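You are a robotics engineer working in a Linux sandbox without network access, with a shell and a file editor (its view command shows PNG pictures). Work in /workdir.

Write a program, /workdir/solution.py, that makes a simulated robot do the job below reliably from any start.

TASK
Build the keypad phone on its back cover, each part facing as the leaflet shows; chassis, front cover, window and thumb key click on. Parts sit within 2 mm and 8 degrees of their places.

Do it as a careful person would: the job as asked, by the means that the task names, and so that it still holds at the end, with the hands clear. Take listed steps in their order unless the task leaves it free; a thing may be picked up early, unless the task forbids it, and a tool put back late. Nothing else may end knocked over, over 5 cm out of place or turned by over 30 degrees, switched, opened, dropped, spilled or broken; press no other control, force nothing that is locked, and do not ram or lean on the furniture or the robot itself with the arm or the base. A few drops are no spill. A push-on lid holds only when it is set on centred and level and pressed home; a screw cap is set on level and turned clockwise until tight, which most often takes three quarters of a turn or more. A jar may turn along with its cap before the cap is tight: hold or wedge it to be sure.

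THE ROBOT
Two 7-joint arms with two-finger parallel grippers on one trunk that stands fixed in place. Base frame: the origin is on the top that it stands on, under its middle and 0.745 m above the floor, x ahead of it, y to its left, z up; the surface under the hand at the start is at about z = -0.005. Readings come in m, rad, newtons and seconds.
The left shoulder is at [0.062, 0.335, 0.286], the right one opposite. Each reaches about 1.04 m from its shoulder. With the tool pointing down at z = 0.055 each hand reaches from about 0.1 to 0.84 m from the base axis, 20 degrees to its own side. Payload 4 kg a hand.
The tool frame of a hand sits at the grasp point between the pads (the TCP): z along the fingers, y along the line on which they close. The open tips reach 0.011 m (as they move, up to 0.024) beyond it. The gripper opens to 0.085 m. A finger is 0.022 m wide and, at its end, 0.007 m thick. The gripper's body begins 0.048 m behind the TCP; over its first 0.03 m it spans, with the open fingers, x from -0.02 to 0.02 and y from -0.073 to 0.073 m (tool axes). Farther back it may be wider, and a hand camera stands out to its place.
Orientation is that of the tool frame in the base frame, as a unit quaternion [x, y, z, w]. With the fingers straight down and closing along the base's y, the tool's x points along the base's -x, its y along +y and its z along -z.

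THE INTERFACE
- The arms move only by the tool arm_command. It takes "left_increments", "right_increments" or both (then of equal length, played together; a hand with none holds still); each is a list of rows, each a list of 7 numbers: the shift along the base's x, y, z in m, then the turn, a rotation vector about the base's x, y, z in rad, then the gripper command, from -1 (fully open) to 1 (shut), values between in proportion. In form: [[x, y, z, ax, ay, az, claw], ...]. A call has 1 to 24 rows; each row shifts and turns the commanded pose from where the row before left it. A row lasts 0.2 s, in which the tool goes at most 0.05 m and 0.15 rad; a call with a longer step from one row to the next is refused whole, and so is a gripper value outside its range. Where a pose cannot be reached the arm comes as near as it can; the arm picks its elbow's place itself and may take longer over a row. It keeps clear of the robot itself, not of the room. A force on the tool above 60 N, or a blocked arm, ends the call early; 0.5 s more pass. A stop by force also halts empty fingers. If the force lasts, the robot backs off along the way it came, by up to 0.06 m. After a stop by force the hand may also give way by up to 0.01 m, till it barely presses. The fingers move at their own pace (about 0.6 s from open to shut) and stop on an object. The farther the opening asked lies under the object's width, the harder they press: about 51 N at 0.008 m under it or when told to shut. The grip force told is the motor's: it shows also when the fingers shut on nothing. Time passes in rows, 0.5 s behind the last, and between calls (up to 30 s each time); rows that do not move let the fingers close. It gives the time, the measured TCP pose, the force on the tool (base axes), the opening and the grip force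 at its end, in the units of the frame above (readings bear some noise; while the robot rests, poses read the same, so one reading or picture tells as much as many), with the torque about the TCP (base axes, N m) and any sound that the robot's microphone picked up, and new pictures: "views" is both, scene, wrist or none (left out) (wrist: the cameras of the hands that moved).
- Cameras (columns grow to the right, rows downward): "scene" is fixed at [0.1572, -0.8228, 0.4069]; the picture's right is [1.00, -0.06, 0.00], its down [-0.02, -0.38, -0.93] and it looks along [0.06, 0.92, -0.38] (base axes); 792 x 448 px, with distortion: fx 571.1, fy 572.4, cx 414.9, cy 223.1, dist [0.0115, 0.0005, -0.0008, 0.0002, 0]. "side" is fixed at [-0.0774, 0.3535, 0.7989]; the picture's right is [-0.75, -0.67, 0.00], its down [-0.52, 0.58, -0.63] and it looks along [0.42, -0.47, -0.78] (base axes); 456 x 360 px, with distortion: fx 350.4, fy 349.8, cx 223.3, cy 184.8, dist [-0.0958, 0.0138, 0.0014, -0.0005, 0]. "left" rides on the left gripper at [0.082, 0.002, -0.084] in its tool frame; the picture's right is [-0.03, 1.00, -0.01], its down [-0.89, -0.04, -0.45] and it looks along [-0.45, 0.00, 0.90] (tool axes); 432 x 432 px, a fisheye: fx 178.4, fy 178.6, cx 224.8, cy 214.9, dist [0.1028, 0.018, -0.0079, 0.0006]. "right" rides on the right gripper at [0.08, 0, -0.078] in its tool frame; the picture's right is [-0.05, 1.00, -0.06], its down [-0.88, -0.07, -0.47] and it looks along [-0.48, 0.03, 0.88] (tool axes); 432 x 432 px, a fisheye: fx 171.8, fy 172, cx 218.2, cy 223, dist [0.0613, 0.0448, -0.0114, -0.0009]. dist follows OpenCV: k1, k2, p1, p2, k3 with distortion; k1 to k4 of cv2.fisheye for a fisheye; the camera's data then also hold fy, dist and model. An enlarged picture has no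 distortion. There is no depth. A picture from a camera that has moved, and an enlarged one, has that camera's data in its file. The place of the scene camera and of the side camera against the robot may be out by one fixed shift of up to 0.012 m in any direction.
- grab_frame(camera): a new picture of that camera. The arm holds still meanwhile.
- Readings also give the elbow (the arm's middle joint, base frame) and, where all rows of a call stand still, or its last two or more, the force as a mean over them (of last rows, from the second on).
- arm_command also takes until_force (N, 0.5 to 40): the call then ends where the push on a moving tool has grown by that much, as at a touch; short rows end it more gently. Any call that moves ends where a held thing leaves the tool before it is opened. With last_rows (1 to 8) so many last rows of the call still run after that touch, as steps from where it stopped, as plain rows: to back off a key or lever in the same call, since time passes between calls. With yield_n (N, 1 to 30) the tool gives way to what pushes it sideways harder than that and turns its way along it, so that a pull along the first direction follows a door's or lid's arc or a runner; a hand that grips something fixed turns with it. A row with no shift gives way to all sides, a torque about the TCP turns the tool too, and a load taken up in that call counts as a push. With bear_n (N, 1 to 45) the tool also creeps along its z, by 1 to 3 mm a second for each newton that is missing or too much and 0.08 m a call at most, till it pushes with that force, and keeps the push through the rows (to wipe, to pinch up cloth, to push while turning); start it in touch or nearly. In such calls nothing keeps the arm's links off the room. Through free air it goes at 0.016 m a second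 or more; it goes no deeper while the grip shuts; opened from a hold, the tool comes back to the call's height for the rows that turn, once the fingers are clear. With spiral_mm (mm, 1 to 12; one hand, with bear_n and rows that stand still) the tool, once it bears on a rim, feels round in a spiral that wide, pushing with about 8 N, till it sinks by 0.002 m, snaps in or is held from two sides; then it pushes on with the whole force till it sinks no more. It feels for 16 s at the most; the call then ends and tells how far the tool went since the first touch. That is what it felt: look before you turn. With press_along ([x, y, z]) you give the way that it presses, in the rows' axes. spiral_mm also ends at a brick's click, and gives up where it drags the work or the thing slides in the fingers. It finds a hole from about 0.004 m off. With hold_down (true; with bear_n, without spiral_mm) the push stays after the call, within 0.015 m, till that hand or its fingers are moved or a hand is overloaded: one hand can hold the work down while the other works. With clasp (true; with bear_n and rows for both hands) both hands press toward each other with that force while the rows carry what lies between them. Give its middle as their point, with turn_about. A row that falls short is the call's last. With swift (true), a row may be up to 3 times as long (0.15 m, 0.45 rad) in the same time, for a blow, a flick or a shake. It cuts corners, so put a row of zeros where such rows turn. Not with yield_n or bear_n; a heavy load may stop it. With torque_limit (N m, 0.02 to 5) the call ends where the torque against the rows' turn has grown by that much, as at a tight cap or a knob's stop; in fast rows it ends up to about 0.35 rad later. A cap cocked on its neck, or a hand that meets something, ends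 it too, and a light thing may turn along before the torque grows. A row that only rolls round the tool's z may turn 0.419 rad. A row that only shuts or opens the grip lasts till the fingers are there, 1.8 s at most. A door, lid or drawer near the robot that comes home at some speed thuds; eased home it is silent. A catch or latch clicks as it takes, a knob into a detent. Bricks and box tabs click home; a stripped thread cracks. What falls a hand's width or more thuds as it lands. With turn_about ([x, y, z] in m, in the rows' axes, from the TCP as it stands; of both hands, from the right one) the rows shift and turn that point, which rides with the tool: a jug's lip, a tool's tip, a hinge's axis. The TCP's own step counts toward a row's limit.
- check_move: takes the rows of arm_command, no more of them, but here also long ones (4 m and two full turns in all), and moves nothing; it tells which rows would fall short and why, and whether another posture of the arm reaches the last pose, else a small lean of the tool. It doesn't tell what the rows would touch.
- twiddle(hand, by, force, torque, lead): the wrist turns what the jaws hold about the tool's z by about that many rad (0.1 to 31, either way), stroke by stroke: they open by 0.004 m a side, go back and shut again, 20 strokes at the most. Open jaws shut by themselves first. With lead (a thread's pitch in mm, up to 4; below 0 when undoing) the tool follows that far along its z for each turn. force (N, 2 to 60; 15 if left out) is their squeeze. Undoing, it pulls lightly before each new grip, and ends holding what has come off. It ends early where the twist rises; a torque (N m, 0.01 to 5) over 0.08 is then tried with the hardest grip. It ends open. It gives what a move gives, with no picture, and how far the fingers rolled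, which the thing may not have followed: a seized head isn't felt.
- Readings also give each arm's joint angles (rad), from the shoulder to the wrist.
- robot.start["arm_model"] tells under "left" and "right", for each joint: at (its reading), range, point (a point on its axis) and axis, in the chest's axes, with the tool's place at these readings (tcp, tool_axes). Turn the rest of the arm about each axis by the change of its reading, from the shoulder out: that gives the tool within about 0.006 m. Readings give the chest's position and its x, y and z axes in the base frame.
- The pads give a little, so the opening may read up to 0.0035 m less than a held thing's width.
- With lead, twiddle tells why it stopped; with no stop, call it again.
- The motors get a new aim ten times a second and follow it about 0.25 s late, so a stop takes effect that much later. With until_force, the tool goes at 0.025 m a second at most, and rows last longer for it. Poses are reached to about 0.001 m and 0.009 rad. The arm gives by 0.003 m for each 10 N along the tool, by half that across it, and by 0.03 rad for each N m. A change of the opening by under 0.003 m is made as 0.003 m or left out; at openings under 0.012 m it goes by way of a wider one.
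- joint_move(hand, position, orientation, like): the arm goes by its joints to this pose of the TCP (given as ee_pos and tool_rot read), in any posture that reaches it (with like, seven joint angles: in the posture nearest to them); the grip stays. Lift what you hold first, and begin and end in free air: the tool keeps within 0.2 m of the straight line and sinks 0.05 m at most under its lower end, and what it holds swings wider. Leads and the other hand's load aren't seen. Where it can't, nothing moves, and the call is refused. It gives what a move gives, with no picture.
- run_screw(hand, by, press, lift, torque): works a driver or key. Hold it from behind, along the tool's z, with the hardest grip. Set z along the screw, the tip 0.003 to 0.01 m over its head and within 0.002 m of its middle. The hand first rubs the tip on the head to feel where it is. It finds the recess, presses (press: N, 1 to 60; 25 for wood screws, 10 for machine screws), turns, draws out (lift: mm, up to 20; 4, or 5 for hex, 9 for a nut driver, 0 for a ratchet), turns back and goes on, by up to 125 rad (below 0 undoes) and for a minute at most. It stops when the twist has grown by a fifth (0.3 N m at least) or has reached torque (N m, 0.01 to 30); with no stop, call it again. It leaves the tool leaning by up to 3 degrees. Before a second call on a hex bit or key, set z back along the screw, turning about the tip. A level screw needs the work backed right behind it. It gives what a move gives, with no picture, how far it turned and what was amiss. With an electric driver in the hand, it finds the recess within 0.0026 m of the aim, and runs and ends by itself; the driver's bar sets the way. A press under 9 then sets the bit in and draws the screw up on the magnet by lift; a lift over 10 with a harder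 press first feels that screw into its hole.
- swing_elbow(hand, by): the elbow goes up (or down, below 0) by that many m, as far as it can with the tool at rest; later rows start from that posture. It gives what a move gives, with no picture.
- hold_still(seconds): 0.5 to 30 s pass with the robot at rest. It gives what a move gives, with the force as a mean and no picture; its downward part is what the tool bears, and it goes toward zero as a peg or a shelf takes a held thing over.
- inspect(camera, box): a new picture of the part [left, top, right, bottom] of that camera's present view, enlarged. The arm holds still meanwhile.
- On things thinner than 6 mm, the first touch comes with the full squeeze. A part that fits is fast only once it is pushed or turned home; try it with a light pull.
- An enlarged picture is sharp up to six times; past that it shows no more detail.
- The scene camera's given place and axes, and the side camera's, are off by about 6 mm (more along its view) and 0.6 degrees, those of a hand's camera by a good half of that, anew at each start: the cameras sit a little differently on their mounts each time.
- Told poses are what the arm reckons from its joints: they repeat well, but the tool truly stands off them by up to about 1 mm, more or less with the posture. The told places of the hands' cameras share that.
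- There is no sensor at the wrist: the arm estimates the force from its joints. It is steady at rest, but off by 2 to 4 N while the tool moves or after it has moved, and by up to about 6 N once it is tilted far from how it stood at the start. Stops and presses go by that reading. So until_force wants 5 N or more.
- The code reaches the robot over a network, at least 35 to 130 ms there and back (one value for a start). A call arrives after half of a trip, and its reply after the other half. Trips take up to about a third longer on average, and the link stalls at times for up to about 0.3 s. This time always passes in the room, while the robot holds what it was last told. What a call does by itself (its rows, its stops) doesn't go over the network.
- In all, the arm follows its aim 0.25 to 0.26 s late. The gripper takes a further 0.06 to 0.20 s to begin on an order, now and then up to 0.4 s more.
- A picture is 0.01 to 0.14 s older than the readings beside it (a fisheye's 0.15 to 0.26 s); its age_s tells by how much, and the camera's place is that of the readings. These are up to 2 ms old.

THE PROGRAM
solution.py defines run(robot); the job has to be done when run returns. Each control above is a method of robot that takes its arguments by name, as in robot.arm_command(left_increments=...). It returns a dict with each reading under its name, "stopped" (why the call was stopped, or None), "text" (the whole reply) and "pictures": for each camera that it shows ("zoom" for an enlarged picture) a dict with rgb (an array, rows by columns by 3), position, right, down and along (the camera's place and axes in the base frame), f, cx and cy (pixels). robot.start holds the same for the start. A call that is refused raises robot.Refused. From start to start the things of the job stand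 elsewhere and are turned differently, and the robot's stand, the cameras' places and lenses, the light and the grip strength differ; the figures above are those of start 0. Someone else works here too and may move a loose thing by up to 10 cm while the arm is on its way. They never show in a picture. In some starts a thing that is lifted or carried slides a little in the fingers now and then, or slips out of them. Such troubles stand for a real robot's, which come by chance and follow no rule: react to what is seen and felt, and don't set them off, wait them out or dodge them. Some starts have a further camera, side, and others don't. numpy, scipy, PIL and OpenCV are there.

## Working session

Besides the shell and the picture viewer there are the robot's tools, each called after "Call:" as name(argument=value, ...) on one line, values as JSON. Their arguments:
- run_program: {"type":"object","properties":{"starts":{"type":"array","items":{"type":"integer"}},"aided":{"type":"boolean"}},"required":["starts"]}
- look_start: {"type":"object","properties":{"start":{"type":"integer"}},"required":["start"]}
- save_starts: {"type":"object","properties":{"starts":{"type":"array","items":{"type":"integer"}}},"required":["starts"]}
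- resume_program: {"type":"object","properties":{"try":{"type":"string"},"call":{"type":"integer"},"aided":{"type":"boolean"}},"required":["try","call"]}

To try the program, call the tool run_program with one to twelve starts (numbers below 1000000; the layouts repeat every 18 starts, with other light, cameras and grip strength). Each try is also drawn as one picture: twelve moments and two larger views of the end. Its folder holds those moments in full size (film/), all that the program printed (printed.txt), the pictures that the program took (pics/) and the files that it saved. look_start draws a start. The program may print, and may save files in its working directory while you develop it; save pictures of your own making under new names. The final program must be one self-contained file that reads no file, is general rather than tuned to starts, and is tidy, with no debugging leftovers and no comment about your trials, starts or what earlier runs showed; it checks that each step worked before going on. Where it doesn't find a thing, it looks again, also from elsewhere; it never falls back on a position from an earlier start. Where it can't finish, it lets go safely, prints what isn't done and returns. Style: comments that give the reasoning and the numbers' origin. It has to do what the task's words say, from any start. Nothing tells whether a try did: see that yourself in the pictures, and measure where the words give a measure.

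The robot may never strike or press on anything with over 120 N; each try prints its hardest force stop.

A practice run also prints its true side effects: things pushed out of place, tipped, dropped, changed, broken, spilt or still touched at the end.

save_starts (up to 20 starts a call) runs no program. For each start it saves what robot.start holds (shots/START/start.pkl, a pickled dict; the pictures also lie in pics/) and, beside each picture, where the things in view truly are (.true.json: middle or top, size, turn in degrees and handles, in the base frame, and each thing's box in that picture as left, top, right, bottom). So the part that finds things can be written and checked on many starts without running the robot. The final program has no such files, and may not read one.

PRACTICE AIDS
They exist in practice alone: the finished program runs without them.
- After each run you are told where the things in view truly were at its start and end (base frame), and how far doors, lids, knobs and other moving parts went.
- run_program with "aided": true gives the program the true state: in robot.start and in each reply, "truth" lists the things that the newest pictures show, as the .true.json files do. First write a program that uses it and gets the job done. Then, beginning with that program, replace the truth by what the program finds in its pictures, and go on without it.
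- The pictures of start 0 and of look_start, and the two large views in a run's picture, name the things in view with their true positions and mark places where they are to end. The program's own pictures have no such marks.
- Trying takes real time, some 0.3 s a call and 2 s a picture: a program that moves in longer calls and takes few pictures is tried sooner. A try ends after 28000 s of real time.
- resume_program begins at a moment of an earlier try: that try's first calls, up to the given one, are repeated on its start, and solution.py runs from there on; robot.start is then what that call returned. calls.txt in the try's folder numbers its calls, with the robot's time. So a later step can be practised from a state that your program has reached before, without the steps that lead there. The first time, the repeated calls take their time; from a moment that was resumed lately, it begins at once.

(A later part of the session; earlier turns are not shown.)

```bash
cd /workdir && cat dev/src/30_fit.py dev/src/35_spot.py
```

```text
# ------------------------------------------------------------------ fitting shapes to pictures

def sample(image, pixels):
    """The image's values at pixel positions; the leading axes are kept."""
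    if not pixels.size:
        return np.zeros(pixels.shape[:-1] + image.shape[2:], image.dtype)
    flat = np.asarray(pixels, np.float32).reshape(len(pixels), -1, 2)
    values = cv2.remap(image, flat, None, cv2.INTER_LINEAR, borderMode=cv2.BORDER_REPLICATE)
    return values.reshape(pixels.shape[:-1] + image.shape[2:])


class Edges:
    """The edges of a posed shape that one picture should show."""

    def __init__(self, view, shape, pose, others=()):
        self.view, self.middle = view, apply(pose, shape.middle)
        eye = view.pose[:3, 3]
        sight = apply(inv(pose), eye) - shape.points
        pixels = view.project(apply(pose, shape.points))
        facing = (shape.caps * sight[:, 2] >= 0) | ((sight * shape.normals).sum(1) > 0)
        keep = facing & view.covers(pixels, 4)
        points, pixels = shape.points[keep], pixels[keep]
        along = unit(view.project(apply(pose, points + 0.1 * shape.tangents[keep])) - pixels)
        across = along[:, ::-1] * (1, -1)
        self.zoom = view.focal[0] / max(apply(inv(view.pose), self.middle)[2], 30)      # px per mm

        # A ray 0.25 mm to either side tells what lies there and whether something is in front.
        things = [(shape, pose), *others]
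        before, after = (cast(things, eye, view.rays(pixels + k * self.zoom * across)) for k in (-0.25, 0.25))
        nearest = np.minimum(before.depth, after.depth) - norm(apply(pose, points) - eye)
        step = paint(after) - paint(before)
        keep = (np.abs(nearest) < 1.5) & (norm(step) > 1) & (before.material != UNSEEN) & (after.material != UNSEEN)
        self.points, self.pixels, self.across = points[keep], pixels[keep], across[keep]
        self.step = unit(step[keep])
        self.materials = before.material[keep], after.material[keep]
        # A crease between faces of one colour shows only by shading, and an edge
        # at a side face lies in shadow or mirrors the mat: both count for less.
        sided = np.where(before.depth < after.depth, before.upright, after.upright) & (
            np.abs(np.minimum(before.depth, 1e4) - np.minimum(after.depth, 1e4)) > 1.5)
        self.trust = np.where(before.material == after.material, 0.4, np.where(sided, 0.5, 1.0))[keep]

    def sweep(self, radius):
        """How well the edges meet the picture's at each shift up to `radius` mm, as a function of the shift in pixels."""
        shrink = min(1.0, 2.5 / self.zoom)      # 0.4 mm a pixel forgives a slightly wrong shape
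        image = cv2.resize(self.view.rgb, None, fx=shrink, fy=shrink, interpolation=cv2.INTER_AREA)
        image = cv2.GaussianBlur(image.astype(np.float32), (0, 0), 1.0)
        reach = int(radius * self.zoom * shrink) + 1
        slopes = np.concatenate([cv2.Sobel(image, -1, *order) / 8 for order in ((1, 0), (0, 1))], axis=2)
        slopes /= (norm(slopes) + 0.04 * (image.mean(2) + 30))[..., None]
        slopes = np.pad(slopes, ((reach, reach + 2), (reach, reach + 2), (0, 0)))
        votes = np.zeros((2 * reach + 1,) * 2, np.float32)
        spots = np.round((self.pixels + 0.5) * shrink - 0.5).astype(int)
        for (u, v), across, step, trust in zip(spots, self.across, self.step, self.trust):
            votes += slopes[v:v + 2 * reach + 1, u:u + 2 * reach + 1] @ np.outer(across, trust * step).astype(np.float32).ravel()
        return lambda moved: sample(votes / max(self.trust.sum(), 1), moved * shrink + reach)

    def search(self, radius):
        """Find the four likeliest steps in the picture within `radius` mm across each edge point."""
        reach = int(radius * self.zoom) + 6
        offsets = np.arange(-reach, reach + 1.0)
        lines = self.pixels[:, None] + offsets[:, None] * self.across[:, None]
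        along = (self.across[:, ::-1] * (1, -1))[:, None]
        image = self.view.rgb.astype(np.float32)
        profile = sum(sample(image, lines + k * along) for k in (-1.5, -0.5, 0.5, 1.5)) / 4
        slope = cv2.filter2D(profile, -1, np.array([[-0.1, -0.4, -0.5, 0, 0.5, 0.4, 0.1]]), borderType=cv2.BORDER_REPLICATE)
        size = norm(slope)
        contrast = size / (profile.mean(2) + 30)
        agreement = np.clip((unit(slope) * self.step[:, None]).sum(2) + 0.3, 0, 1)
        weight = contrast ** 2 / (contrast ** 2 + 0.15 ** 2) * (0.3 + 0.7 * agreement)
        left, middle, right = size[:, :-2], size[:, 1:-1], size[:, 2:]
        weight = weight[:, 1:-1] * ((middle >= left) & (middle > right))
        offsets = offsets[1:-1] + 0.5 * (left - right) / np.minimum(left + right - 2 * middle, -1e-6)
        best = np.argsort(-weight, axis=1)[:, :4]
        self.offsets, self.weights = (np.take_along_axis(a, best, 1) for a in (offsets, weight))
        self.offsets = np.clip(self.offsets, -reach, reach)
        return self

    def travel(self, local):
        """How many pixels each edge point moves across itself when the shape stands at `local`."""
        return ((self.view.pixels(apply(local, self.points)) - self.pixels) * self.across).sum(1)


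def settle(edges, place, start, spread, firmness, blur, seeds):
    """Move the parameters until the edges lie on steps in the pictures.

    place(x) gives each shape's pose in its camera. Every point is drawn softly to its
    candidate steps while the range shrinks from `blur` mm to about a pixel; several
    seeds, scattered by `spread`, guard against settling on a neighbouring edge.
    `firmness` is one over the standard deviation that each parameter has about zero.
    Returns the parameters and, for each set of edges, the share that found a step.
    """
    def travel(x):
        return np.concatenate([e.travel(local) for e, local in zip(edges, place(x))])

    base = travel(start)
    rates = np.stack([travel(start + 1e-4 * axis) - base for axis in np.eye(len(start))], axis=1) / 1e-4
    offsets = np.concatenate([e.offsets for e in edges]) - base[:, None]
    weights, trust = np.concatenate([e.weights for e in edges]), np.concatenate([e.trust for e in edges])
    zoom = np.concatenate([np.full(len(e.points), e.zoom) for e in edges])
    moves = np.random.default_rng(0).normal(size=(seeds, len(start))) * spread
    moves[0] = 0
    for width in np.geomspace(blur, 0.1, 9):
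        width = np.hypot(width * zoom, 0.6)[:, None]
        misses = offsets - (moves @ rates.T)[..., None]
        pulls = weights * np.exp(-0.5 * (misses / width) ** 2)
        # Neighbouring points share their errors, so about ten of them count as one.
        share = trust / (pulls.sum(2) + 0.15) / (10 * width[:, 0] ** 2)
        stiffness = (rates.T * (share * pulls.sum(2))[:, None]) @ rates + np.diag(firmness ** 2)
        push = (share * (pulls * misses).sum(2)) @ rates - (start + moves) * firmness ** 2
        moves = moves + np.linalg.solve(stiffness, push[..., None])[..., 0]
    found = pulls.max(2) * trust
    best = np.argmax(found.sum(1) - (((start + moves) * firmness) ** 2).sum(1))
    ends = np.cumsum([len(e.points) for e in edges])[:-1]
    return start + moves[best], [f.sum() / e.trust.sum() for f, e in zip(np.split(found[best], ends), edges)]


def fit(views, shape, pose, leeway, others=(), radius=2.5, axes=np.eye(4)):
    """The pose near `pose` at which the shape's edges fit the pictures, and the share that fit.

    leeway: how far the pose may be off, as six standard deviations along and about
    the given axes, about the shape's middle.
    """
    middle = placed(axes, apply(pose, shape.middle))

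    def posed(x):
        return middle @ nudge(x) @ inv(middle) @ pose

    # The arm misjudges its own place a little differently in each posture (0.15 mm between near ones).
    extra = 3 * (len(views) - 1)
    firmness = 1 / np.r_[leeway, [0.15] * extra]
    spread = np.r_[np.minimum(leeway, [radius / 2.5] * 3 + [radius / 2.5 / shape.radius] * 3), [0] * extra]

    def place(x):
        drifts = np.vstack([np.zeros(3), x[6:].reshape(-1, 3)])
        return [inv(view.pose) @ shift(*drift) @ posed(x) for view, drift in zip(views, drifts - drifts.mean(0))]

    x = np.zeros(6 + extra)
    for reach, blur, seeds in ((radius, radius / 4, 16), (1.2, 0.3, 1), (0.6, 0.15, 1)):
        edges = [Edges(view, shape, posed(x), [*others, *hand_things(view)]) for view in views]
        if min(len(e.points) for e in edges) < 12:
            return pose, 0.0
        x, shares = settle([e.search(reach) for e in edges], place, x, spread, firmness, blur, seeds)
    return posed(x), float(np.mean(shares))


def best_shift(edges, reach, axes=np.eye(4)):
    """The shift, up to `reach` mm along each of the axes, at which edges meet their pictures best; also how well."""
    steps = [np.linspace(-r, r, 2 * int(min(2 * r, 28)) + 1) for r in reach]
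    shifts = np.stack(np.meshgrid(*steps), axis=-1) @ axes[:3, :3].T
    votes = np.mean([e.sweep(norm(reach))(e.view.project(e.middle + shifts) - e.view.project(e.middle))
                     for e in edges], axis=0)
    return shifts.reshape(-1, 3)[votes.argmax()], votes.max()


def align(views, shape, pose, reach, others=(), axes=np.eye(4)):
    edges = [Edges(view, shape, pose, [*others, *hand_things(view)]) for view in views]
    moved, vote = best_shift(edges, reach, axes)
    return shift(*moved) @ pose, vote


# ------------------------------------------------------------------ spotting parts

def overhead(views, low, high, z, pitch):
    """Join pictures taken from one place into a single one that looks straight down.

    It shows the rectangle low..high of the plane at height z, at `pitch` mm a pixel.
    What the hand hides or no picture holds is black and marked as not `seen`.
    """
    eye = views[0].pose[:3, 3]
    columns, rows = np.round((np.asarray(high) - low) / pitch).astype(int)
    view = View({"rgb": np.zeros((rows, columns, 3)), "f": (eye[2] - z) / pitch, "position": eye / 1000,
                 "cx": (eye[0] - low[0]) / pitch, "cy": (high[1] - eye[1]) / pitch,
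                 "right": (1, 0, 0), "down": (0, -1, 0), "along": (0, 0, -1)})
    view.tool, view.gap, view.pitch = views[0].tool, views[0].gap, pitch
    view.spots = np.stack(np.broadcast_arrays(
        low[0] + pitch * np.arange(columns), high[1] - pitch * np.arange(rows)[:, None], z), axis=-1)
    view.seen = np.zeros((rows, columns), bool)
    for source in views:
        pixels = source.project(view.spots)
        inside = source.covers(pixels, 1)
        smooth = cv2.GaussianBlur(source.rgb, (0, 0), 0.35 * source.focal[0] / view.focal[0])
        view.rgb[inside] = sample(smooth, pixels)[inside]
        view.seen |= inside
    coarse = view.spots[::4, ::4]
    free = np.isinf(cast(hand_things(view), eye, unit(coarse - eye).reshape(-1, 3)).depth)
    view.seen &= np.kron(free.reshape(coarse.shape[:2]), np.ones((4, 4), bool))[:rows, :columns]
    view.rgb[~view.seen] = 0
    return view


def tone(rgb):
    """Log brightness and two log colour ratios, each in units of its usual scatter."""
    mix = np.array([[1 / 3, 1 / 3, 1 / 3], [1, -1, 0], [0.5, 0.5, -1]]).T / (0.25, 0.1, 0.15)
    rgb = np.asarray(rgb, np.float32)
    # The offset keeps the weakest channel of a strong colour, which varies most, from ruling the ratios.
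    return np.log(rgb + 10 + 0.12 * np.ptp(rgb, axis=-1, keepdims=True)) @ mix.astype(np.float32)


def resemblance(tones, material):
    """From 0 to 1. The lamp's sheen pales plastic and brightens metal."""
    colour = PALETTE[material]
    looks = [np.hypot(colour, sheen * colour.max()) for sheen in (0, 0.25, 0.5)] + GLARE.get(MATERIALS[material], [])
    return 1 / (1 + np.min([((tones - tone(look)) ** 2).sum(-1) for look in looks], axis=0) / 6)


def stencils(materials, band):
    """For each material in a map of materials: +1 spread over it, -1 over a band round it, by its weight."""
    masks = {m: (materials == m).astype(np.float32) for m in np.unique(materials)
             if MATERIALS[m] not in ("ground", "clear", "unseen")}
    total = sum(np.sqrt(mask.sum()) for mask in masks.values())
    for material, mask in masks.items():
        around = cv2.dilate(mask, cv2.getStructuringElement(cv2.MORPH_ELLIPSE, (2 * band + 1,) * 2)) - mask
        yield material, (mask / mask.sum() - around / around.sum()) * np.sqrt(mask.sum()) / total


def spot(view, shape, lying, period, count):
    """The poses, with their scores, at which a part matches an overhead picture best.

    lying: the turn that lays it on a face; period: the yaw in degrees after which it looks the same.
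    """
    step = max(1, int(round(min(shape.radius / 12, 2) / view.pitch)))
    pitch = step * view.pitch
    tones = tone(cv2.GaussianBlur(view.rgb, (0, 0), 0.3 * step)[::step, ::step])
    seen = view.seen[::step, ::step].astype(np.uint8)
    lying = lying @ shift(*-shape.middle)
    lying = shift(z=-np.percentile(apply(lying, shape.points)[:, 2], 75)) @ lying
    # The pattern is drawn three times finer than the picture, then turned and averaged down.
    half = int(shape.radius / pitch) + 4
    xs, ys = np.meshgrid(*[np.arange(-3 * half - 1, 3 * half + 2) * pitch / 3] * 2)
    origins = np.stack([xs, -ys, 50 + 0 * xs], axis=-1).reshape(-1, 3)
    top = cast([(shape, lying)], origins, np.tile((0.0, 0, -1), (len(origins), 1))).material.reshape(xs.shape)
    yaws = np.arange(0, period or 1, 7.5)
    scores = np.zeros((len(yaws), *seen.shape), np.float32)
    for material, stencil in stencils(top, 6):
        alike = resemblance(tones, material) * seen
        for score, yaw in zip(scores, yaws):
            turned = cv2.warpAffine(stencil, cv2.getRotationMatrix2D((3 * half + 1,) * 2, yaw, 1), xs.shape)
            score += cv2.filter2D(alike, -1, 9 * cv2.resize(turned, (2 * half + 1,) * 2, interpolation=cv2.INTER_AREA))
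    best, found = scores.max(0) * cv2.erode(seen, np.ones((int(20 / pitch),) * 2)), []
    for _ in range(count):
        row, column = np.unravel_index(best.argmax(), best.shape)
        if best[row, column] <= 0:
            break
        yaw = np.radians(yaws[scores[:, row, column].argmax()])
        found.append((best[row, column], shift(*view.spots[row * step, column * step]) @ turn(z=yaw) @ lying))
        cv2.circle(best, (int(column), int(row)), int(shape.body.w / 2 / pitch) + 1, 0, -1)
    return found


def likeness(view, shape, pose, others=()):
    """From 0 to 1: how far the picture shows the shape's colours where its top faces should be."""
    pixels = view.project(apply(pose, shape.points))
    pixels = np.stack(np.meshgrid(*np.linspace(pixels.min(0), pixels.max(0), 60).T), axis=-1).reshape(-1, 2)
    hits = cast([(shape, pose), *others, *hand_things(view)], view.pose[:3, 3], view.rays(pixels))
    colours = sample(view.rgb, pixels)
    shown = view.covers(pixels) & (hits.face >= 0) & (hits.face < 99) & (hits.upright == (abs(pose[2, 2]) < 0.5))
    masks = {m: shown & (hits.material == m) for m in np.unique(hits.material[shown]) if MATERIALS[m] != "clear"}
    if not masks:
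        return 0.0
    alike = [resemblance(tone(np.median(colours[mask], axis=0)), material) for material, mask in masks.items()]
    return float(np.exp(np.average(np.log(alike), weights=[mask.sum() ** 0.25 for mask in masks.values()])))


def ways_to_lie(name):
    """(turn, period) for each outline that a lying part may show. Only the small parts tumble when they fall."""
    ways = [(np.eye(4), PARTS[name].period)]
    if name in ("camera", "earpiece", "speaker"):
        ways += [(turn(x=np.pi), PARTS[name].period), (turn(x=np.pi / 2), 360)]
    if name == "buzzer":
        ways += [(turn(x=np.pi / 2), 180)]
    if name == "earpiece":
        ways += [(turn(y=np.pi / 2), 180)]
    return ways


def search(view, name, shape, count):
    """Likely poses of a part in an overhead picture, as (score, pose), judged by pattern, edges and colours."""
    found = []
    for k, (lying, period) in enumerate(ways_to_lie(name)):
        for score, pose in spot(view, shape, lying, period, count if k == 0 else 3):
            pose, share = fit([view], shape, pose, [2, 2, 5, 0.03, 0.03, 0.08], radius=3)
            # The plain other faces are easily mistaken, and seldom up.
            found.append((np.sqrt(score * share * likeness(view, shape, pose)) * (0.7 if k else 1), pose))
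    return found


def judge(views, shape, pose, leeway, others=(), radius=2.5):
    """Fit a pose and rate it by edges and colours: (score, pose). Glare may spoil the colours of one picture."""
    pose, share = fit(views, shape, pose, leeway, others, radius)
    return share * max(likeness(view, shape, pose, others) for view in views), pose


def best_of(scored):
    return max(scored, key=lambda item: item[0], default=(0.0, None))


def pin_down(views, name, shape, point, radius):
    """The score and exact pose of a part within `radius` of a point, from close pictures."""
    leeway = [2, 2, 2, 0.1, 0.1, 0.08]
    guesses = []
    for view in views:
        flat = overhead([view], point[:2] - radius, point[:2] + radius, point[2] + shape.height / 2, 0.5)
        guesses += [pose for way in ways_to_lie(name) for _, pose in spot(flat, shape, *way, 2)]
    fits = [judge(views, shape, align(views, shape, guess, (6, 6, 14))[0], leeway) for guess in guesses]
    # A plain underside has fewer edges to miss, so it has to win clearly.
    score, pose = max(fits, key=lambda item: item[0] * (0.75 if item[1][2, 2] < -0.5 else 1), default=(0.0, None))
    if pose is None:
        return score, pose
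    middle = shift(*apply(pose, shape.middle))

    def level(pose):
        up = pose[:3, np.argmax(np.abs(pose[2, :3]))]
        axis = np.cross(up * np.sign(up[2]), (0, 0, 1))
        return middle @ turn(*unit(axis) * np.arcsin(norm(axis))) @ inv(middle) @ pose

    def best_turn(pose, leeway):
        """Parts that are nearly square or nearly symmetric also match a quarter or half turn off."""
        turns = [pose @ turn(z=np.radians(angle)) for angle in range(0, PARTS[name].period or 1, 90)]
        return best_of(judge(views, shape, align(views, shape, turned, (4, 4, 8))[0], leeway) for turned in turns)

    flat_score, flat = best_turn(level(pose), [2, 2, 2, 0.003, 0.003, 0.08])
    if flat_score < max(0.5, 0.93 * score):
        # It may lean on its block or on the phone: try slopes of 14, 29 and 43 degrees all round.
        slopes = [middle @ turn(*axis) @ inv(middle) @ flat for angle in (0.25, 0.5, 0.75) for axis in ring(0, angle)]
        slopes = sorted((align(views, shape, slope, (4, 4, 6)) for slope in slopes), key=lambda item: -item[1])
        score, pose = best_of([(score, pose), *(judge(views, shape, slope, leeway) for slope, _ in slopes[:4])])
        score, pose = best_of([(score, pose), best_turn(pose, leeway)])
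    return (flat_score, flat) if flat_score >= 0.9 * score else (score, pose)


def convincing(name, shape, score, pose, guess):
    """Whether a match is clearly the part. True ones score about 0.6; blocks and keys pass for small parts at up to 0.4."""
    tumbled, expected = tilt(pose) > 0.9, tilt(guess) > 0.9
    if shape.round and abs(pose[2, 2]) < 0.7 and expected:      # a disc on its rim mirrors the mat and shows few edges
        return score > 0.25
    if name == "camera" and tumbled and not expected:      # an empty block looks just like its underside
        return False
    return score > (0.42 if shape.small and name != "earpiece" else 0.32)


def mismatch(views, shape, pose):
    """How far the hues on all of a shape's faces are from those in the pictures."""
    misses = []
    for view in views:
        pixels = view.project(apply(pose, shape.points))
        pixels = np.stack(np.meshgrid(*np.linspace(pixels.min(0), pixels.max(0), 60).T), axis=-1).reshape(-1, 2)
        hits = cast([(shape, pose)], view.pose[:3, 3], view.rays(pixels))
        miss = norm((tone(sample(view.rgb, pixels)) - tone(PALETTE[hits.material]))[:, 1:])
        misses.extend(miss[hits.face >= 0])
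    return np.mean(misses)


def right_way_round(views, name, shape, pose, scale):
    """The pose as it is, or with top and underside swapped. A part on its side has to be pictured from both of them."""
    on_side = abs(pose[2, 2]) < 0.7 and shape.small
    if not on_side and name not in TELLTALES:
        return pose
    steepest = np.eye(3)[np.argmax(np.abs(pose[2, :2]))]
    ways = [pose, pose @ shift(z=shape.body.z0 + shape.body.z1) @ turn(*np.pi * steepest)]
    if on_side:
        ways = [fit(views, shape, way, [1, 1, 1, 0.003, 0.003, 0.05])[0] for way in ways]
    if name not in TELLTALES:
        note(" sides", [mismatch(views, shape, way) for way in ways])  #DEV
        return min(ways, key=lambda way: mismatch(views, shape, way))
    telltale = Shape([TELLTALES[name]], scale)
    ways.sort(key=lambda way: apply(way, telltale.height * UP)[2])
    under, over = (fit(views, telltale, way, [0.7] * 3 + [0.01] * 3, radius=1.5)[1] for way in ways)
    note(" telltale %.2f %.2f" % (under, over))  #DEV
    # In sight, most of its rim is found; lying underneath, next to none.
    return ways[over > (under if on_side else 0.25)]


def held_pose(view, shape, hold, others):
    """Where a part sits in the fingers now: (score, pose in the tool frame, whether it has slid).

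    The pads leave it free only to shift along their faces and to swing about the closing line.
    """
    pose = view.tool @ hold
    still, score = fit([view], shape, pose, [0.3, 0.3, 0.2, 0.004, 0.008, 0.004], others, 1.2, view.tool)
    middle = placed(view.tool, apply(pose, shape.middle))
    swung = [middle @ turn(y=angle) @ inv(middle) @ pose for angle in np.linspace(-0.3, 0.3, 7)]
    swung = sorted((align([view], shape, guess, (8, 0, 4), others, view.tool) for guess in swung), key=lambda item: -item[1])
    slid_score, slid = best_of(fit([view], shape, guess, [1, 0.3, 1, 0.004, 0.05, 0.004], others, 2, view.tool)[::-1]
                               for guess, _ in swung[:3])
    moved = norm(view.project(apply(slid, shape.points)) - view.project(apply(still, shape.points))).max()
    moved *= norm(middle[:3, 3] - view.pose[:3, 3]) / view.focal[0]
    note("  held %.2f" % score, six(inv(middle) @ still @ inv(pose) @ middle), "slid %.2f %.1f" % (slid_score, moved), six(inv(middle) @ slid @ inv(pose) @ middle))  #DEV
    # Edges of the phone behind it can pass for the part's, so a slide has to win clearly and keep the hues.
    clearly = slid_score > max((2 if shape.small else 1.3) * score, 0.45)
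    if clearly and moved > 1 and mismatch([view], shape, slid) < mismatch([view], shape, still) + 0.2:
        return slid_score, inv(view.tool) @ slid, True
    return score, inv(view.tool) @ still, False


def mat_like(rgb, mat):
    """Where colours have the hue of the mat, which shadows deepen a little; blocks and table are grey."""
    hue = tone(mat)[1:]
    return norm(tone(rgb)[..., 1:] - 1.15 * hue) < 0.65 * norm(hue)
```

```bash
cd /workdir && cat dev/src/40_calibrate.py dev/src/45_grasp.py dev/src/50_arm.py
```

```text
# ------------------------------------------------------------------ calibration

def pads_in(views):
    """Each view with each finger that it shows."""
    return [(view, pose) for view in views for _, pose in hand_things(view)[:2]
            if view.covers(view.project(apply(pose, FINGER_SHAPE.middle)))]


def rough_camera_fix(views):
    """Where the camera sits on its bracket, from pictures of the finger pads taken in one pose."""
    camera_fix = np.eye(4)
    for reach in (14, 4):
        moved, _ = best_shift([Edges(view, FINGER_SHAPE, pose) for view, pose in pads_in(views)], [reach] * 3)
        camera_fix = camera_fix @ shift(*-moved @ views[0].told[:3, :3])
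        for view in views:
            view.pose = view.told @ camera_fix
    return camera_fix


def calibrate(finger_views, cover_views, camera_fix, cover, scale):
    """Solve for the camera's true mounting together with the back cover's pose and size.

    The pads tie the camera to the tool; the cover, seen from several places, gives the
    camera's aim and the scale. Also returns the least share of edges that fitted.
    """
    count = len(cover_views)
    firmness = 1 / np.r_[[5] * 3, [0.01] * 3, [5] * 3, 0.003, 0.003, 0.05, 0.03, [0.25] * 3 * count]
    # Turning about the fingertips keeps the rough fit of the pads while the aim is searched.
    tips = shift(*apply(inv(finger_views[0].told @ camera_fix) @ finger_views[0].tool, (0, 0, 0)))

    def unpack(x):
        return camera_fix @ tips @ nudge(x) @ inv(tips), cover @ nudge(x[6:]), scale * (1 + x[12])

    x = np.zeros(len(firmness))
    pads = pads_in(finger_views)
    spread = np.r_[[0.3] * 3, [0.004] * 3, [0.5] * 3, 0, 0, 0.005, 0.005, [0] * 3 * count]
    for reach, blur, seeds in ((2.5, 0.7, 12), (1.2, 0.3, 1), (0.6, 0.15, 1)):
        fix, pose, size = unpack(x)
        for view in finger_views + cover_views:
            view.pose = view.told @ fix
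        shape, stops = Shape(SHAPES["back cover"], size), (Shape(STOPS, size), pose)
        edges = [Edges(view, FINGER_SHAPE, pad) for view, pad in pads]
        edges += [Edges(view, shape, pose, [stops, *hand_things(view)]) for view in cover_views]

        def place(x, size=size):
            fix, pose, new_size = unpack(x)
            grown = pose @ np.diag([*[new_size / size] * 3, 1])
            return [inv(view.told @ fix) @ pad for view, pad in pads] + [
                inv(view.told @ fix) @ shift(*drift) @ grown for view, drift in zip(cover_views, x[13:].reshape(-1, 3))]

        x, shares = settle([e.search(reach) for e in edges], place, x, spread, firmness, blur, seeds)
    return *unpack(x), shares


# ------------------------------------------------------------------ ways to grip

# tool: where the hand closes; hold: the part's pose in the tool frame; room: the gap beside each finger
# on the way down; spare: how much higher the fingers might just still grip; purpose: "seat" if the part can
# go straight onto the phone, "aside" if it must be set down and gripped anew, "turn" to turn it over.
Grasp = namedtuple("Grasp", "cost tool hold width room spare purpose")

FACES = [np.eye(4), turn(x=np.pi), *(turn(*angle * axis) for axis in np.eye(3)[:2] for angle in (-np.pi / 2, np.pi / 2))]


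def resting(shape, pose):
    """A frame in the middle of the face that a part lies on, z up, and the part's size along its axes."""
    face = max(FACES, key=lambda face: (pose @ face)[2, 2])
    size = np.abs(face[:3, :3].T) @ (shape.body.w, shape.body.h, shape.height)
    return pose @ shift(*shape.middle) @ face @ shift(z=-size[2] / 2), size


def finger_points(width, room):
    """The undersides of both fingers while they close on a part, in the tool frame.

    The tips have rounded corners, and a bracket stands out behind each pad from 10 mm up.
    """
    tips = [(x, y, up) for x, up in ((-11, 4), (-9, 1), (-6, 0), (-3, 0), (0, 0), (3, 0), (6, 0), (9, 1), (11, 4))
            for y in np.linspace(1.5, 7 + room, 5)]
    brackets = [(x, y + room, up) for x in (-8, 0, 8) for y, up in ((11, 10), (16, 14), (21, 20))]
    return np.array([(x, side * (width / 2 + y), tip_reach(width) - up) for x, y, up in tips + brackets for side in (-1, 1)])


def grasps(name, shape, pose, scale):
    """The ways to take a part by two opposite sides, each with a cost for how awkward it is."""
    part = PARTS[name]
    frame, size = resting(shape, pose)
    facing = pose[:3, 2] @ frame[:3, 2]
    upright = facing > 0.9
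    for spin in range(0, 360, 15 if shape.round and abs(facing) > 0.9 else 90):
        across = frame @ turn(z=np.radians(spin))
        width, length = size[:2] if spin % 180 == 0 else size[1::-1]
        if width > WIDE - 10:
            continue
        # Round and square parts look the same turned, so any closing line counts as their width.
        alike = upright and (shape.round or spin % part.period == 0)
        fits_seat = alike or upright and spin == 180
        offsets = [0, -4, 4] + ([-15, 15, -30, 30] if length > 80 else [-length / 2, length / 2])
        for offset, lean, room in itertools.product(offsets, np.radians(range(-30, 31, 10)), (4, 2)):
            # The seats leave room for fingers only at mid-length; the shells are gripped from outside the phone.
            direct = fits_seat and (abs(offset) <= 4 or length > 100)
            tips = part.tips * scale if direct else min(0.8, part.tips)
            # A leaning finger grips with the lower corner of its tip, 7 mm off its middle.
            tool = (across @ shift(y=offset, z=tips + abs(lean)) @ turn(z=np.pi / 2) @ DOWN @ turn(y=lean)
                    @ shift(x=7 * np.sign(lean), z=-tip_reach(width)))
            hold = inv(tool) @ (across if alike else pose)
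            on_pad = apply(hold, shape.middle)[0]
            if shape.small and (abs(on_pad) > 7.5 if lean == 0 else offset != 0):
                continue
            cost = 6 * abs(lean) + 0.15 * abs(offset) ** 0.7 + (room < 4)
            purpose = "seat" if direct else "aside"
            if not upright and hold[0, 2] > -0.4 and abs(hold[1, 2]) < 0.5:
                # Leaning back lifts the camera's side; the part should then touch down before the pad's corner.
                purpose, cost = "turn", cost + 0.3 * on_pad - (30 * hold[0, 2] if hold[2, 2] > 0.7 else 0)
            spare = (shape.body.z1 if upright else size[2]) - tips - 2
            yield Grasp(cost + 6 * (purpose == "aside"), tool, hold, width, room, max(spare, 0), purpose)


def assembly(names, scale):
    """The phone built so far, in its stops, as one shape. Hollow parts come first, so as to cut no others."""
    slabs = []
    for name in sorted(names, key=lambda name: (name != "front cover", name != "back cover")):
        x, y, z = PARTS[name].seat
        slabs += [s._replace(x=s.x + x, y=s.y + y, z0=s.z0 + z, z1=s.z1 + z) for s in SHAPES[name] + LIPS.get(name, [])]
    return Shape(slabs + STOPS, scale)


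# ------------------------------------------------------------------ arms

class Trouble(Exception):
    """A step did not work as planned; the caller looks again and retries."""


WIDE = 80.0      # keeps the fingers out of the picture, and off their end stops, where the gap reads wrong
READY = np.array([300.0, 0.0, 370.0])      # over the middle of what both arms reach
WRIST = (0, 0, -312)
# Balls (x, y, z, radius) in the tool frame round the camera, the two knuckles, the palm and the wrist.
HAND = np.array([(82, 0, -84, 35), (0, 50, -60, 25), (0, -50, -60, 25), (0, 0, -130, 55), (*WRIST, 80)], float)


def yaw(tool):
    """The turn of a tool about the vertical from DOWN, taken from its closing line, which a lean leaves alone."""
    return np.arctan2(-tool[0, 1], tool[1, 1])


class Arm:
    """One arm with its gripper and hand camera."""

    ROW_MM, ROW_RAD = 40.0, 0.14      # a row may take 50 mm and 0.15 rad

    def __init__(self, robot, side):
        self.robot, self.side = robot, side
        self.sign = 1 if side == "left" else -1
        chest = 1000 * np.array(robot.start["chest position"])
        self.shoulder = chest + 1000 * np.array(robot.start["arm_model"][side]["point"][0]) * (1, 1, 0)
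        self.snapped = False
        self.read(robot.start)
        self.aim, self.opening = self.pose, WIDE
        self.lens = View(robot.start["pictures"][side])
        self.mount = inv(self.pose) @ self.lens.told
        self.camera_fix = np.eye(4)
        self.finger_views = []

    def read(self, reply):
        self.pose = shift(*1000 * np.array(reply[self.side + "_ee_pos"]))
        self.pose[:3, :3] = Rotation.from_quat(reply[self.side + "_tool_rot"]).as_matrix()
        self.gap = 1000 * reply[self.side + "_finger_gap"]
        self.force = np.array(reply[self.side + "_ft_force"])
        self.joints = np.array(reply[self.side + "_joint angles"])
        self.listen(reply)

    def listen(self, reply):
        """A catch snaps as it takes, and pops as it lets go again."""
        heard = str(reply.get("heard"))
        if "snap" in heard or "pop" in heard:
            self.snapped = heard.rfind("snap") > heard.rfind("pop")
        if reply.get("heard") or reply.get("stopped"): note("   !!", reply.get("heard"), reply.get("stopped"), self.pose[:3, 3], self.force)  #DEV

    def row(self, start, goal):
        return np.r_[(goal[:3, 3] - start[:3, 3]) / 1000, rotvec(goal @ inv(start)), 1 - 2 * self.opening / 85]

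    def follow(self, *path, pace=ROW_MM, rest=0, **options):
        """Go through the poses at `pace` mm a row, then stand for `rest` rows."""
        rows = []
        path = [*path, *[path[-1]] * rest]
        for start, goal in zip([self.aim, *path], path):
            row = self.row(start, goal)
            count = max(1, int(np.ceil(max(1000 * norm(row[:3]) / pace, norm(row[3:6]) / self.ROW_RAD))))
            rows += [[*(row[:6] / count).tolist(), float(row[6])]] * count
        for first in range(0, len(rows), 24):
            reply = self.robot.arm_command(**{self.side + "_increments": rows[first:first + 24]}, **options)
            self.read(reply)
            if reply["stopped"]:
                self.aim = self.pose
                raise Trouble(reply["stopped"])
        self.aim = path[-1]

    def move(self, *path, rest=2, **options):
        """Follow a path in free air. Rows are relative, so counting on from the measured pose keeps errors from adding up."""
        self.follow(*path, rest=rest, **options)
        self.aim = self.pose

    def can_follow(self, path):
        rows = [self.row(a, b).tolist() for a, b in zip([self.aim, *path], path)]
        try:
            verdict = self.robot.check_move(**{self.side + "_increments": rows})["text"]
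        except self.robot.Refused:
            note("   check refused")  #DEV
            return False
        if "short" in verdict: note("   no way", self.side, path[-1][:3, 3], np.degrees([yaw(path[-1]), np.pi - tilt(path[-1])]), verdict[:110].replace("\n", " "))  #DEV
        return "short" not in verdict

    def servo(self, goal, tolerance):
        """Correct the aim by the measured pose. The motors take it in steps of 1 mm and half a degree."""
        for _ in range(4):
            spin = rotvec(goal @ inv(self.pose))
            spin *= np.abs(spin) > 0.008
            tips = (0, 0, tip_reach(self.gap))
            miss = apply(goal, tips) - apply(self.pose, tips)
            miss *= np.abs(miss) > tolerance
            if not (miss.any() or spin.any()):
                return
            if norm(miss) > 5:
                raise Trouble("the arm does not get to its aim")
            self.move(placed(turn(*spin) @ self.aim, self.aim[:3, 3] + np.round(miss)))
            if _ > 1: note("   servo", _, miss, np.degrees(spin), self.pose[:3, 3] - goal[:3, 3], self.joints)  #DEV

    def set_opening(self, opening):
        self.opening = opening
        self.follow(self.aim, rest=3)

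    def rise(self, height, **options):
        if self.aim[2, 3] < height:
            self.follow(placed(self.aim, [*self.aim[:2, 3], height]), **options)

    def swing(self, pose, joints):
        """Go by the joints, which also puts the arm into a known posture.

        The tool may stray and sink 50 mm on the way, so it starts well over the leaflet's top at 290 mm.
        """
        for inward in (0, 0.3, 0.6):      # stretched out, the arm cannot rise straight up
            x, y = self.aim[:2, 3] + inward * (READY[:2] - self.aim[:2, 3])
            path = [shift(z=40) @ self.aim, placed(self.aim, (x, y, 380))]
            if self.aim[2, 3] < 340 and self.can_follow(path):
                self.follow(*path)
        self.read(self.robot.joint_move(
            hand=self.side, position=(pose[:3, 3] / 1000).tolist(),
            orientation=Rotation.from_matrix(pose[:3, :3]).as_quat().tolist(), like=joints))
        self.aim = self.pose

    def park(self):
        """Fold up high over the arm's own column, clear of the other arm and of the wall."""
        self.swing(shift(220, 388 * self.sign, 500) @ turn(z=1.39 * self.sign) @ DOWN,
                   [-0.35, -0.25, 0, 1.3, 0, 2.0, 2.1])

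    def get_ready(self):
        """Elbow up and the hand over the work."""
        self.swing(shift(*READY + (0, 60 * self.sign, 0)) @ DOWN, [0.8, 0.2, 0, 1.6, 0, 1.4, 2.3])

    def bearing(self, point):
        return np.arctan2(point[1] - self.shoulder[1], point[0] - self.shoulder[0])

    def roll(self, tool):
        """The angle of the last joint with the elbow up; its range ends at 3.05 rad either way."""
        return wrap(np.pi + self.sign * (self.bearing(apply(tool, WRIST)) - yaw(tool)))

    def strain(self, tool):
        """By about how many mm a pose is out of easy reach, or too near a column or the head's pole.

        The elbow's range keeps the wrist 255 to 720 mm from the shoulder.
        """
        balls = apply(tool, HAND[:, :3])
        stretch = norm(balls[-1] - self.shoulder)
        posts = self.shoulder[:2] * [(1, 1), (1, -1), (0, 0)]
        crowding = (HAND[:, 3:] + 50 - norm(balls[:, None, :2] - posts)).max()
        return max(0, 265 - stretch, stretch - 705) + max(0, crowding) + 30 * max(0, abs(self.roll(tool)) - 2.9)

    def route(self, goal, height, via=None):
        """Up to `height`, across and down to the goal, turning the way that the last joint has room for.

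        With `via`, all of the turning is done over that point.
        """
        start = self.aim
        first, last = (turn(z=-self.bearing(pose[:3, 3])) @ pose for pose in (start, goal))
        wanted = self.sign * (self.joints[6] - self.roll(goal))
        swing = wanted + wrap(yaw(last) - yaw(first) - wanted)
        lean = rotvec(turn(z=-swing) @ last @ inv(first))
        a, b = (np.r_[pose[:2, 3], max(pose[2, 3], height)] for pose in (start, goal))
        if via is None:
            steps = int(min(8, 1 + norm(b - a) / 80 + abs(swing) / 0.7))
            stations = zip(np.linspace(a, b, steps + 1), np.linspace(0, 1, steps + 1))
        else:
            via = np.r_[via[:2], max(a[2], b[2])]
            stations = [*zip(np.linspace(a, via, 4), [0] * 4), *zip([via] * 5, np.arange(1, 6) / 6),
                        *zip(np.linspace(via, b, 4), [1] * 4)]
        path = []
        for point, done in stations:
            pose = placed(turn(z=self.bearing(point) + swing * done) @ turn(*lean * done) @ first, point)
            # A straight line may pass nearer to the column than the elbow can fold.
            out = apply(pose, WRIST) - self.shoulder
            path.append(shift(*unit(out * (1, 1, 0)) * max(0, 262 - norm(out))) @ pose)
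        return [*path, goal]

    def zoom(self, points):
        """An enlarged picture that just holds these points."""
        pixels = self.lens.pixels(apply(inv(self.pose @ self.mount @ self.camera_fix), points))
        size = self.lens.rgb.shape[0]
        low, high = np.clip(pixels.min(0), 0, size), np.clip(pixels.max(0), 0, size)
        half = max((high - low).max() / 2, size / 13)      # no more detail past six times
        middle = np.clip((low + high) / 2, half, size - half)
        frame = [int(round(v)) for v in (*(middle - half), *(middle + half))]
        reply = self.robot.inspect(camera=self.side, box=frame)
        self.listen(reply)
        view = View(reply["pictures"]["zoom"], self)
        keep(view)  #DEV
        return view

    def study_fingers(self):
        """Picture both pads at two openings; they tell where the camera sits on the hand."""
        for opening in (30, WIDE):
            self.set_opening(opening)
            for y in (-opening / 2 - 3, opening / 2 + 3):
                ends = [(0, y, tip_reach(opening) - 42), (15, y, tip_reach(opening) + 8)]
                self.finger_views.append(self.zoom(apply(self.pose, ends)))
        self.camera_fix = rough_camera_fix(self.finger_views)
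```

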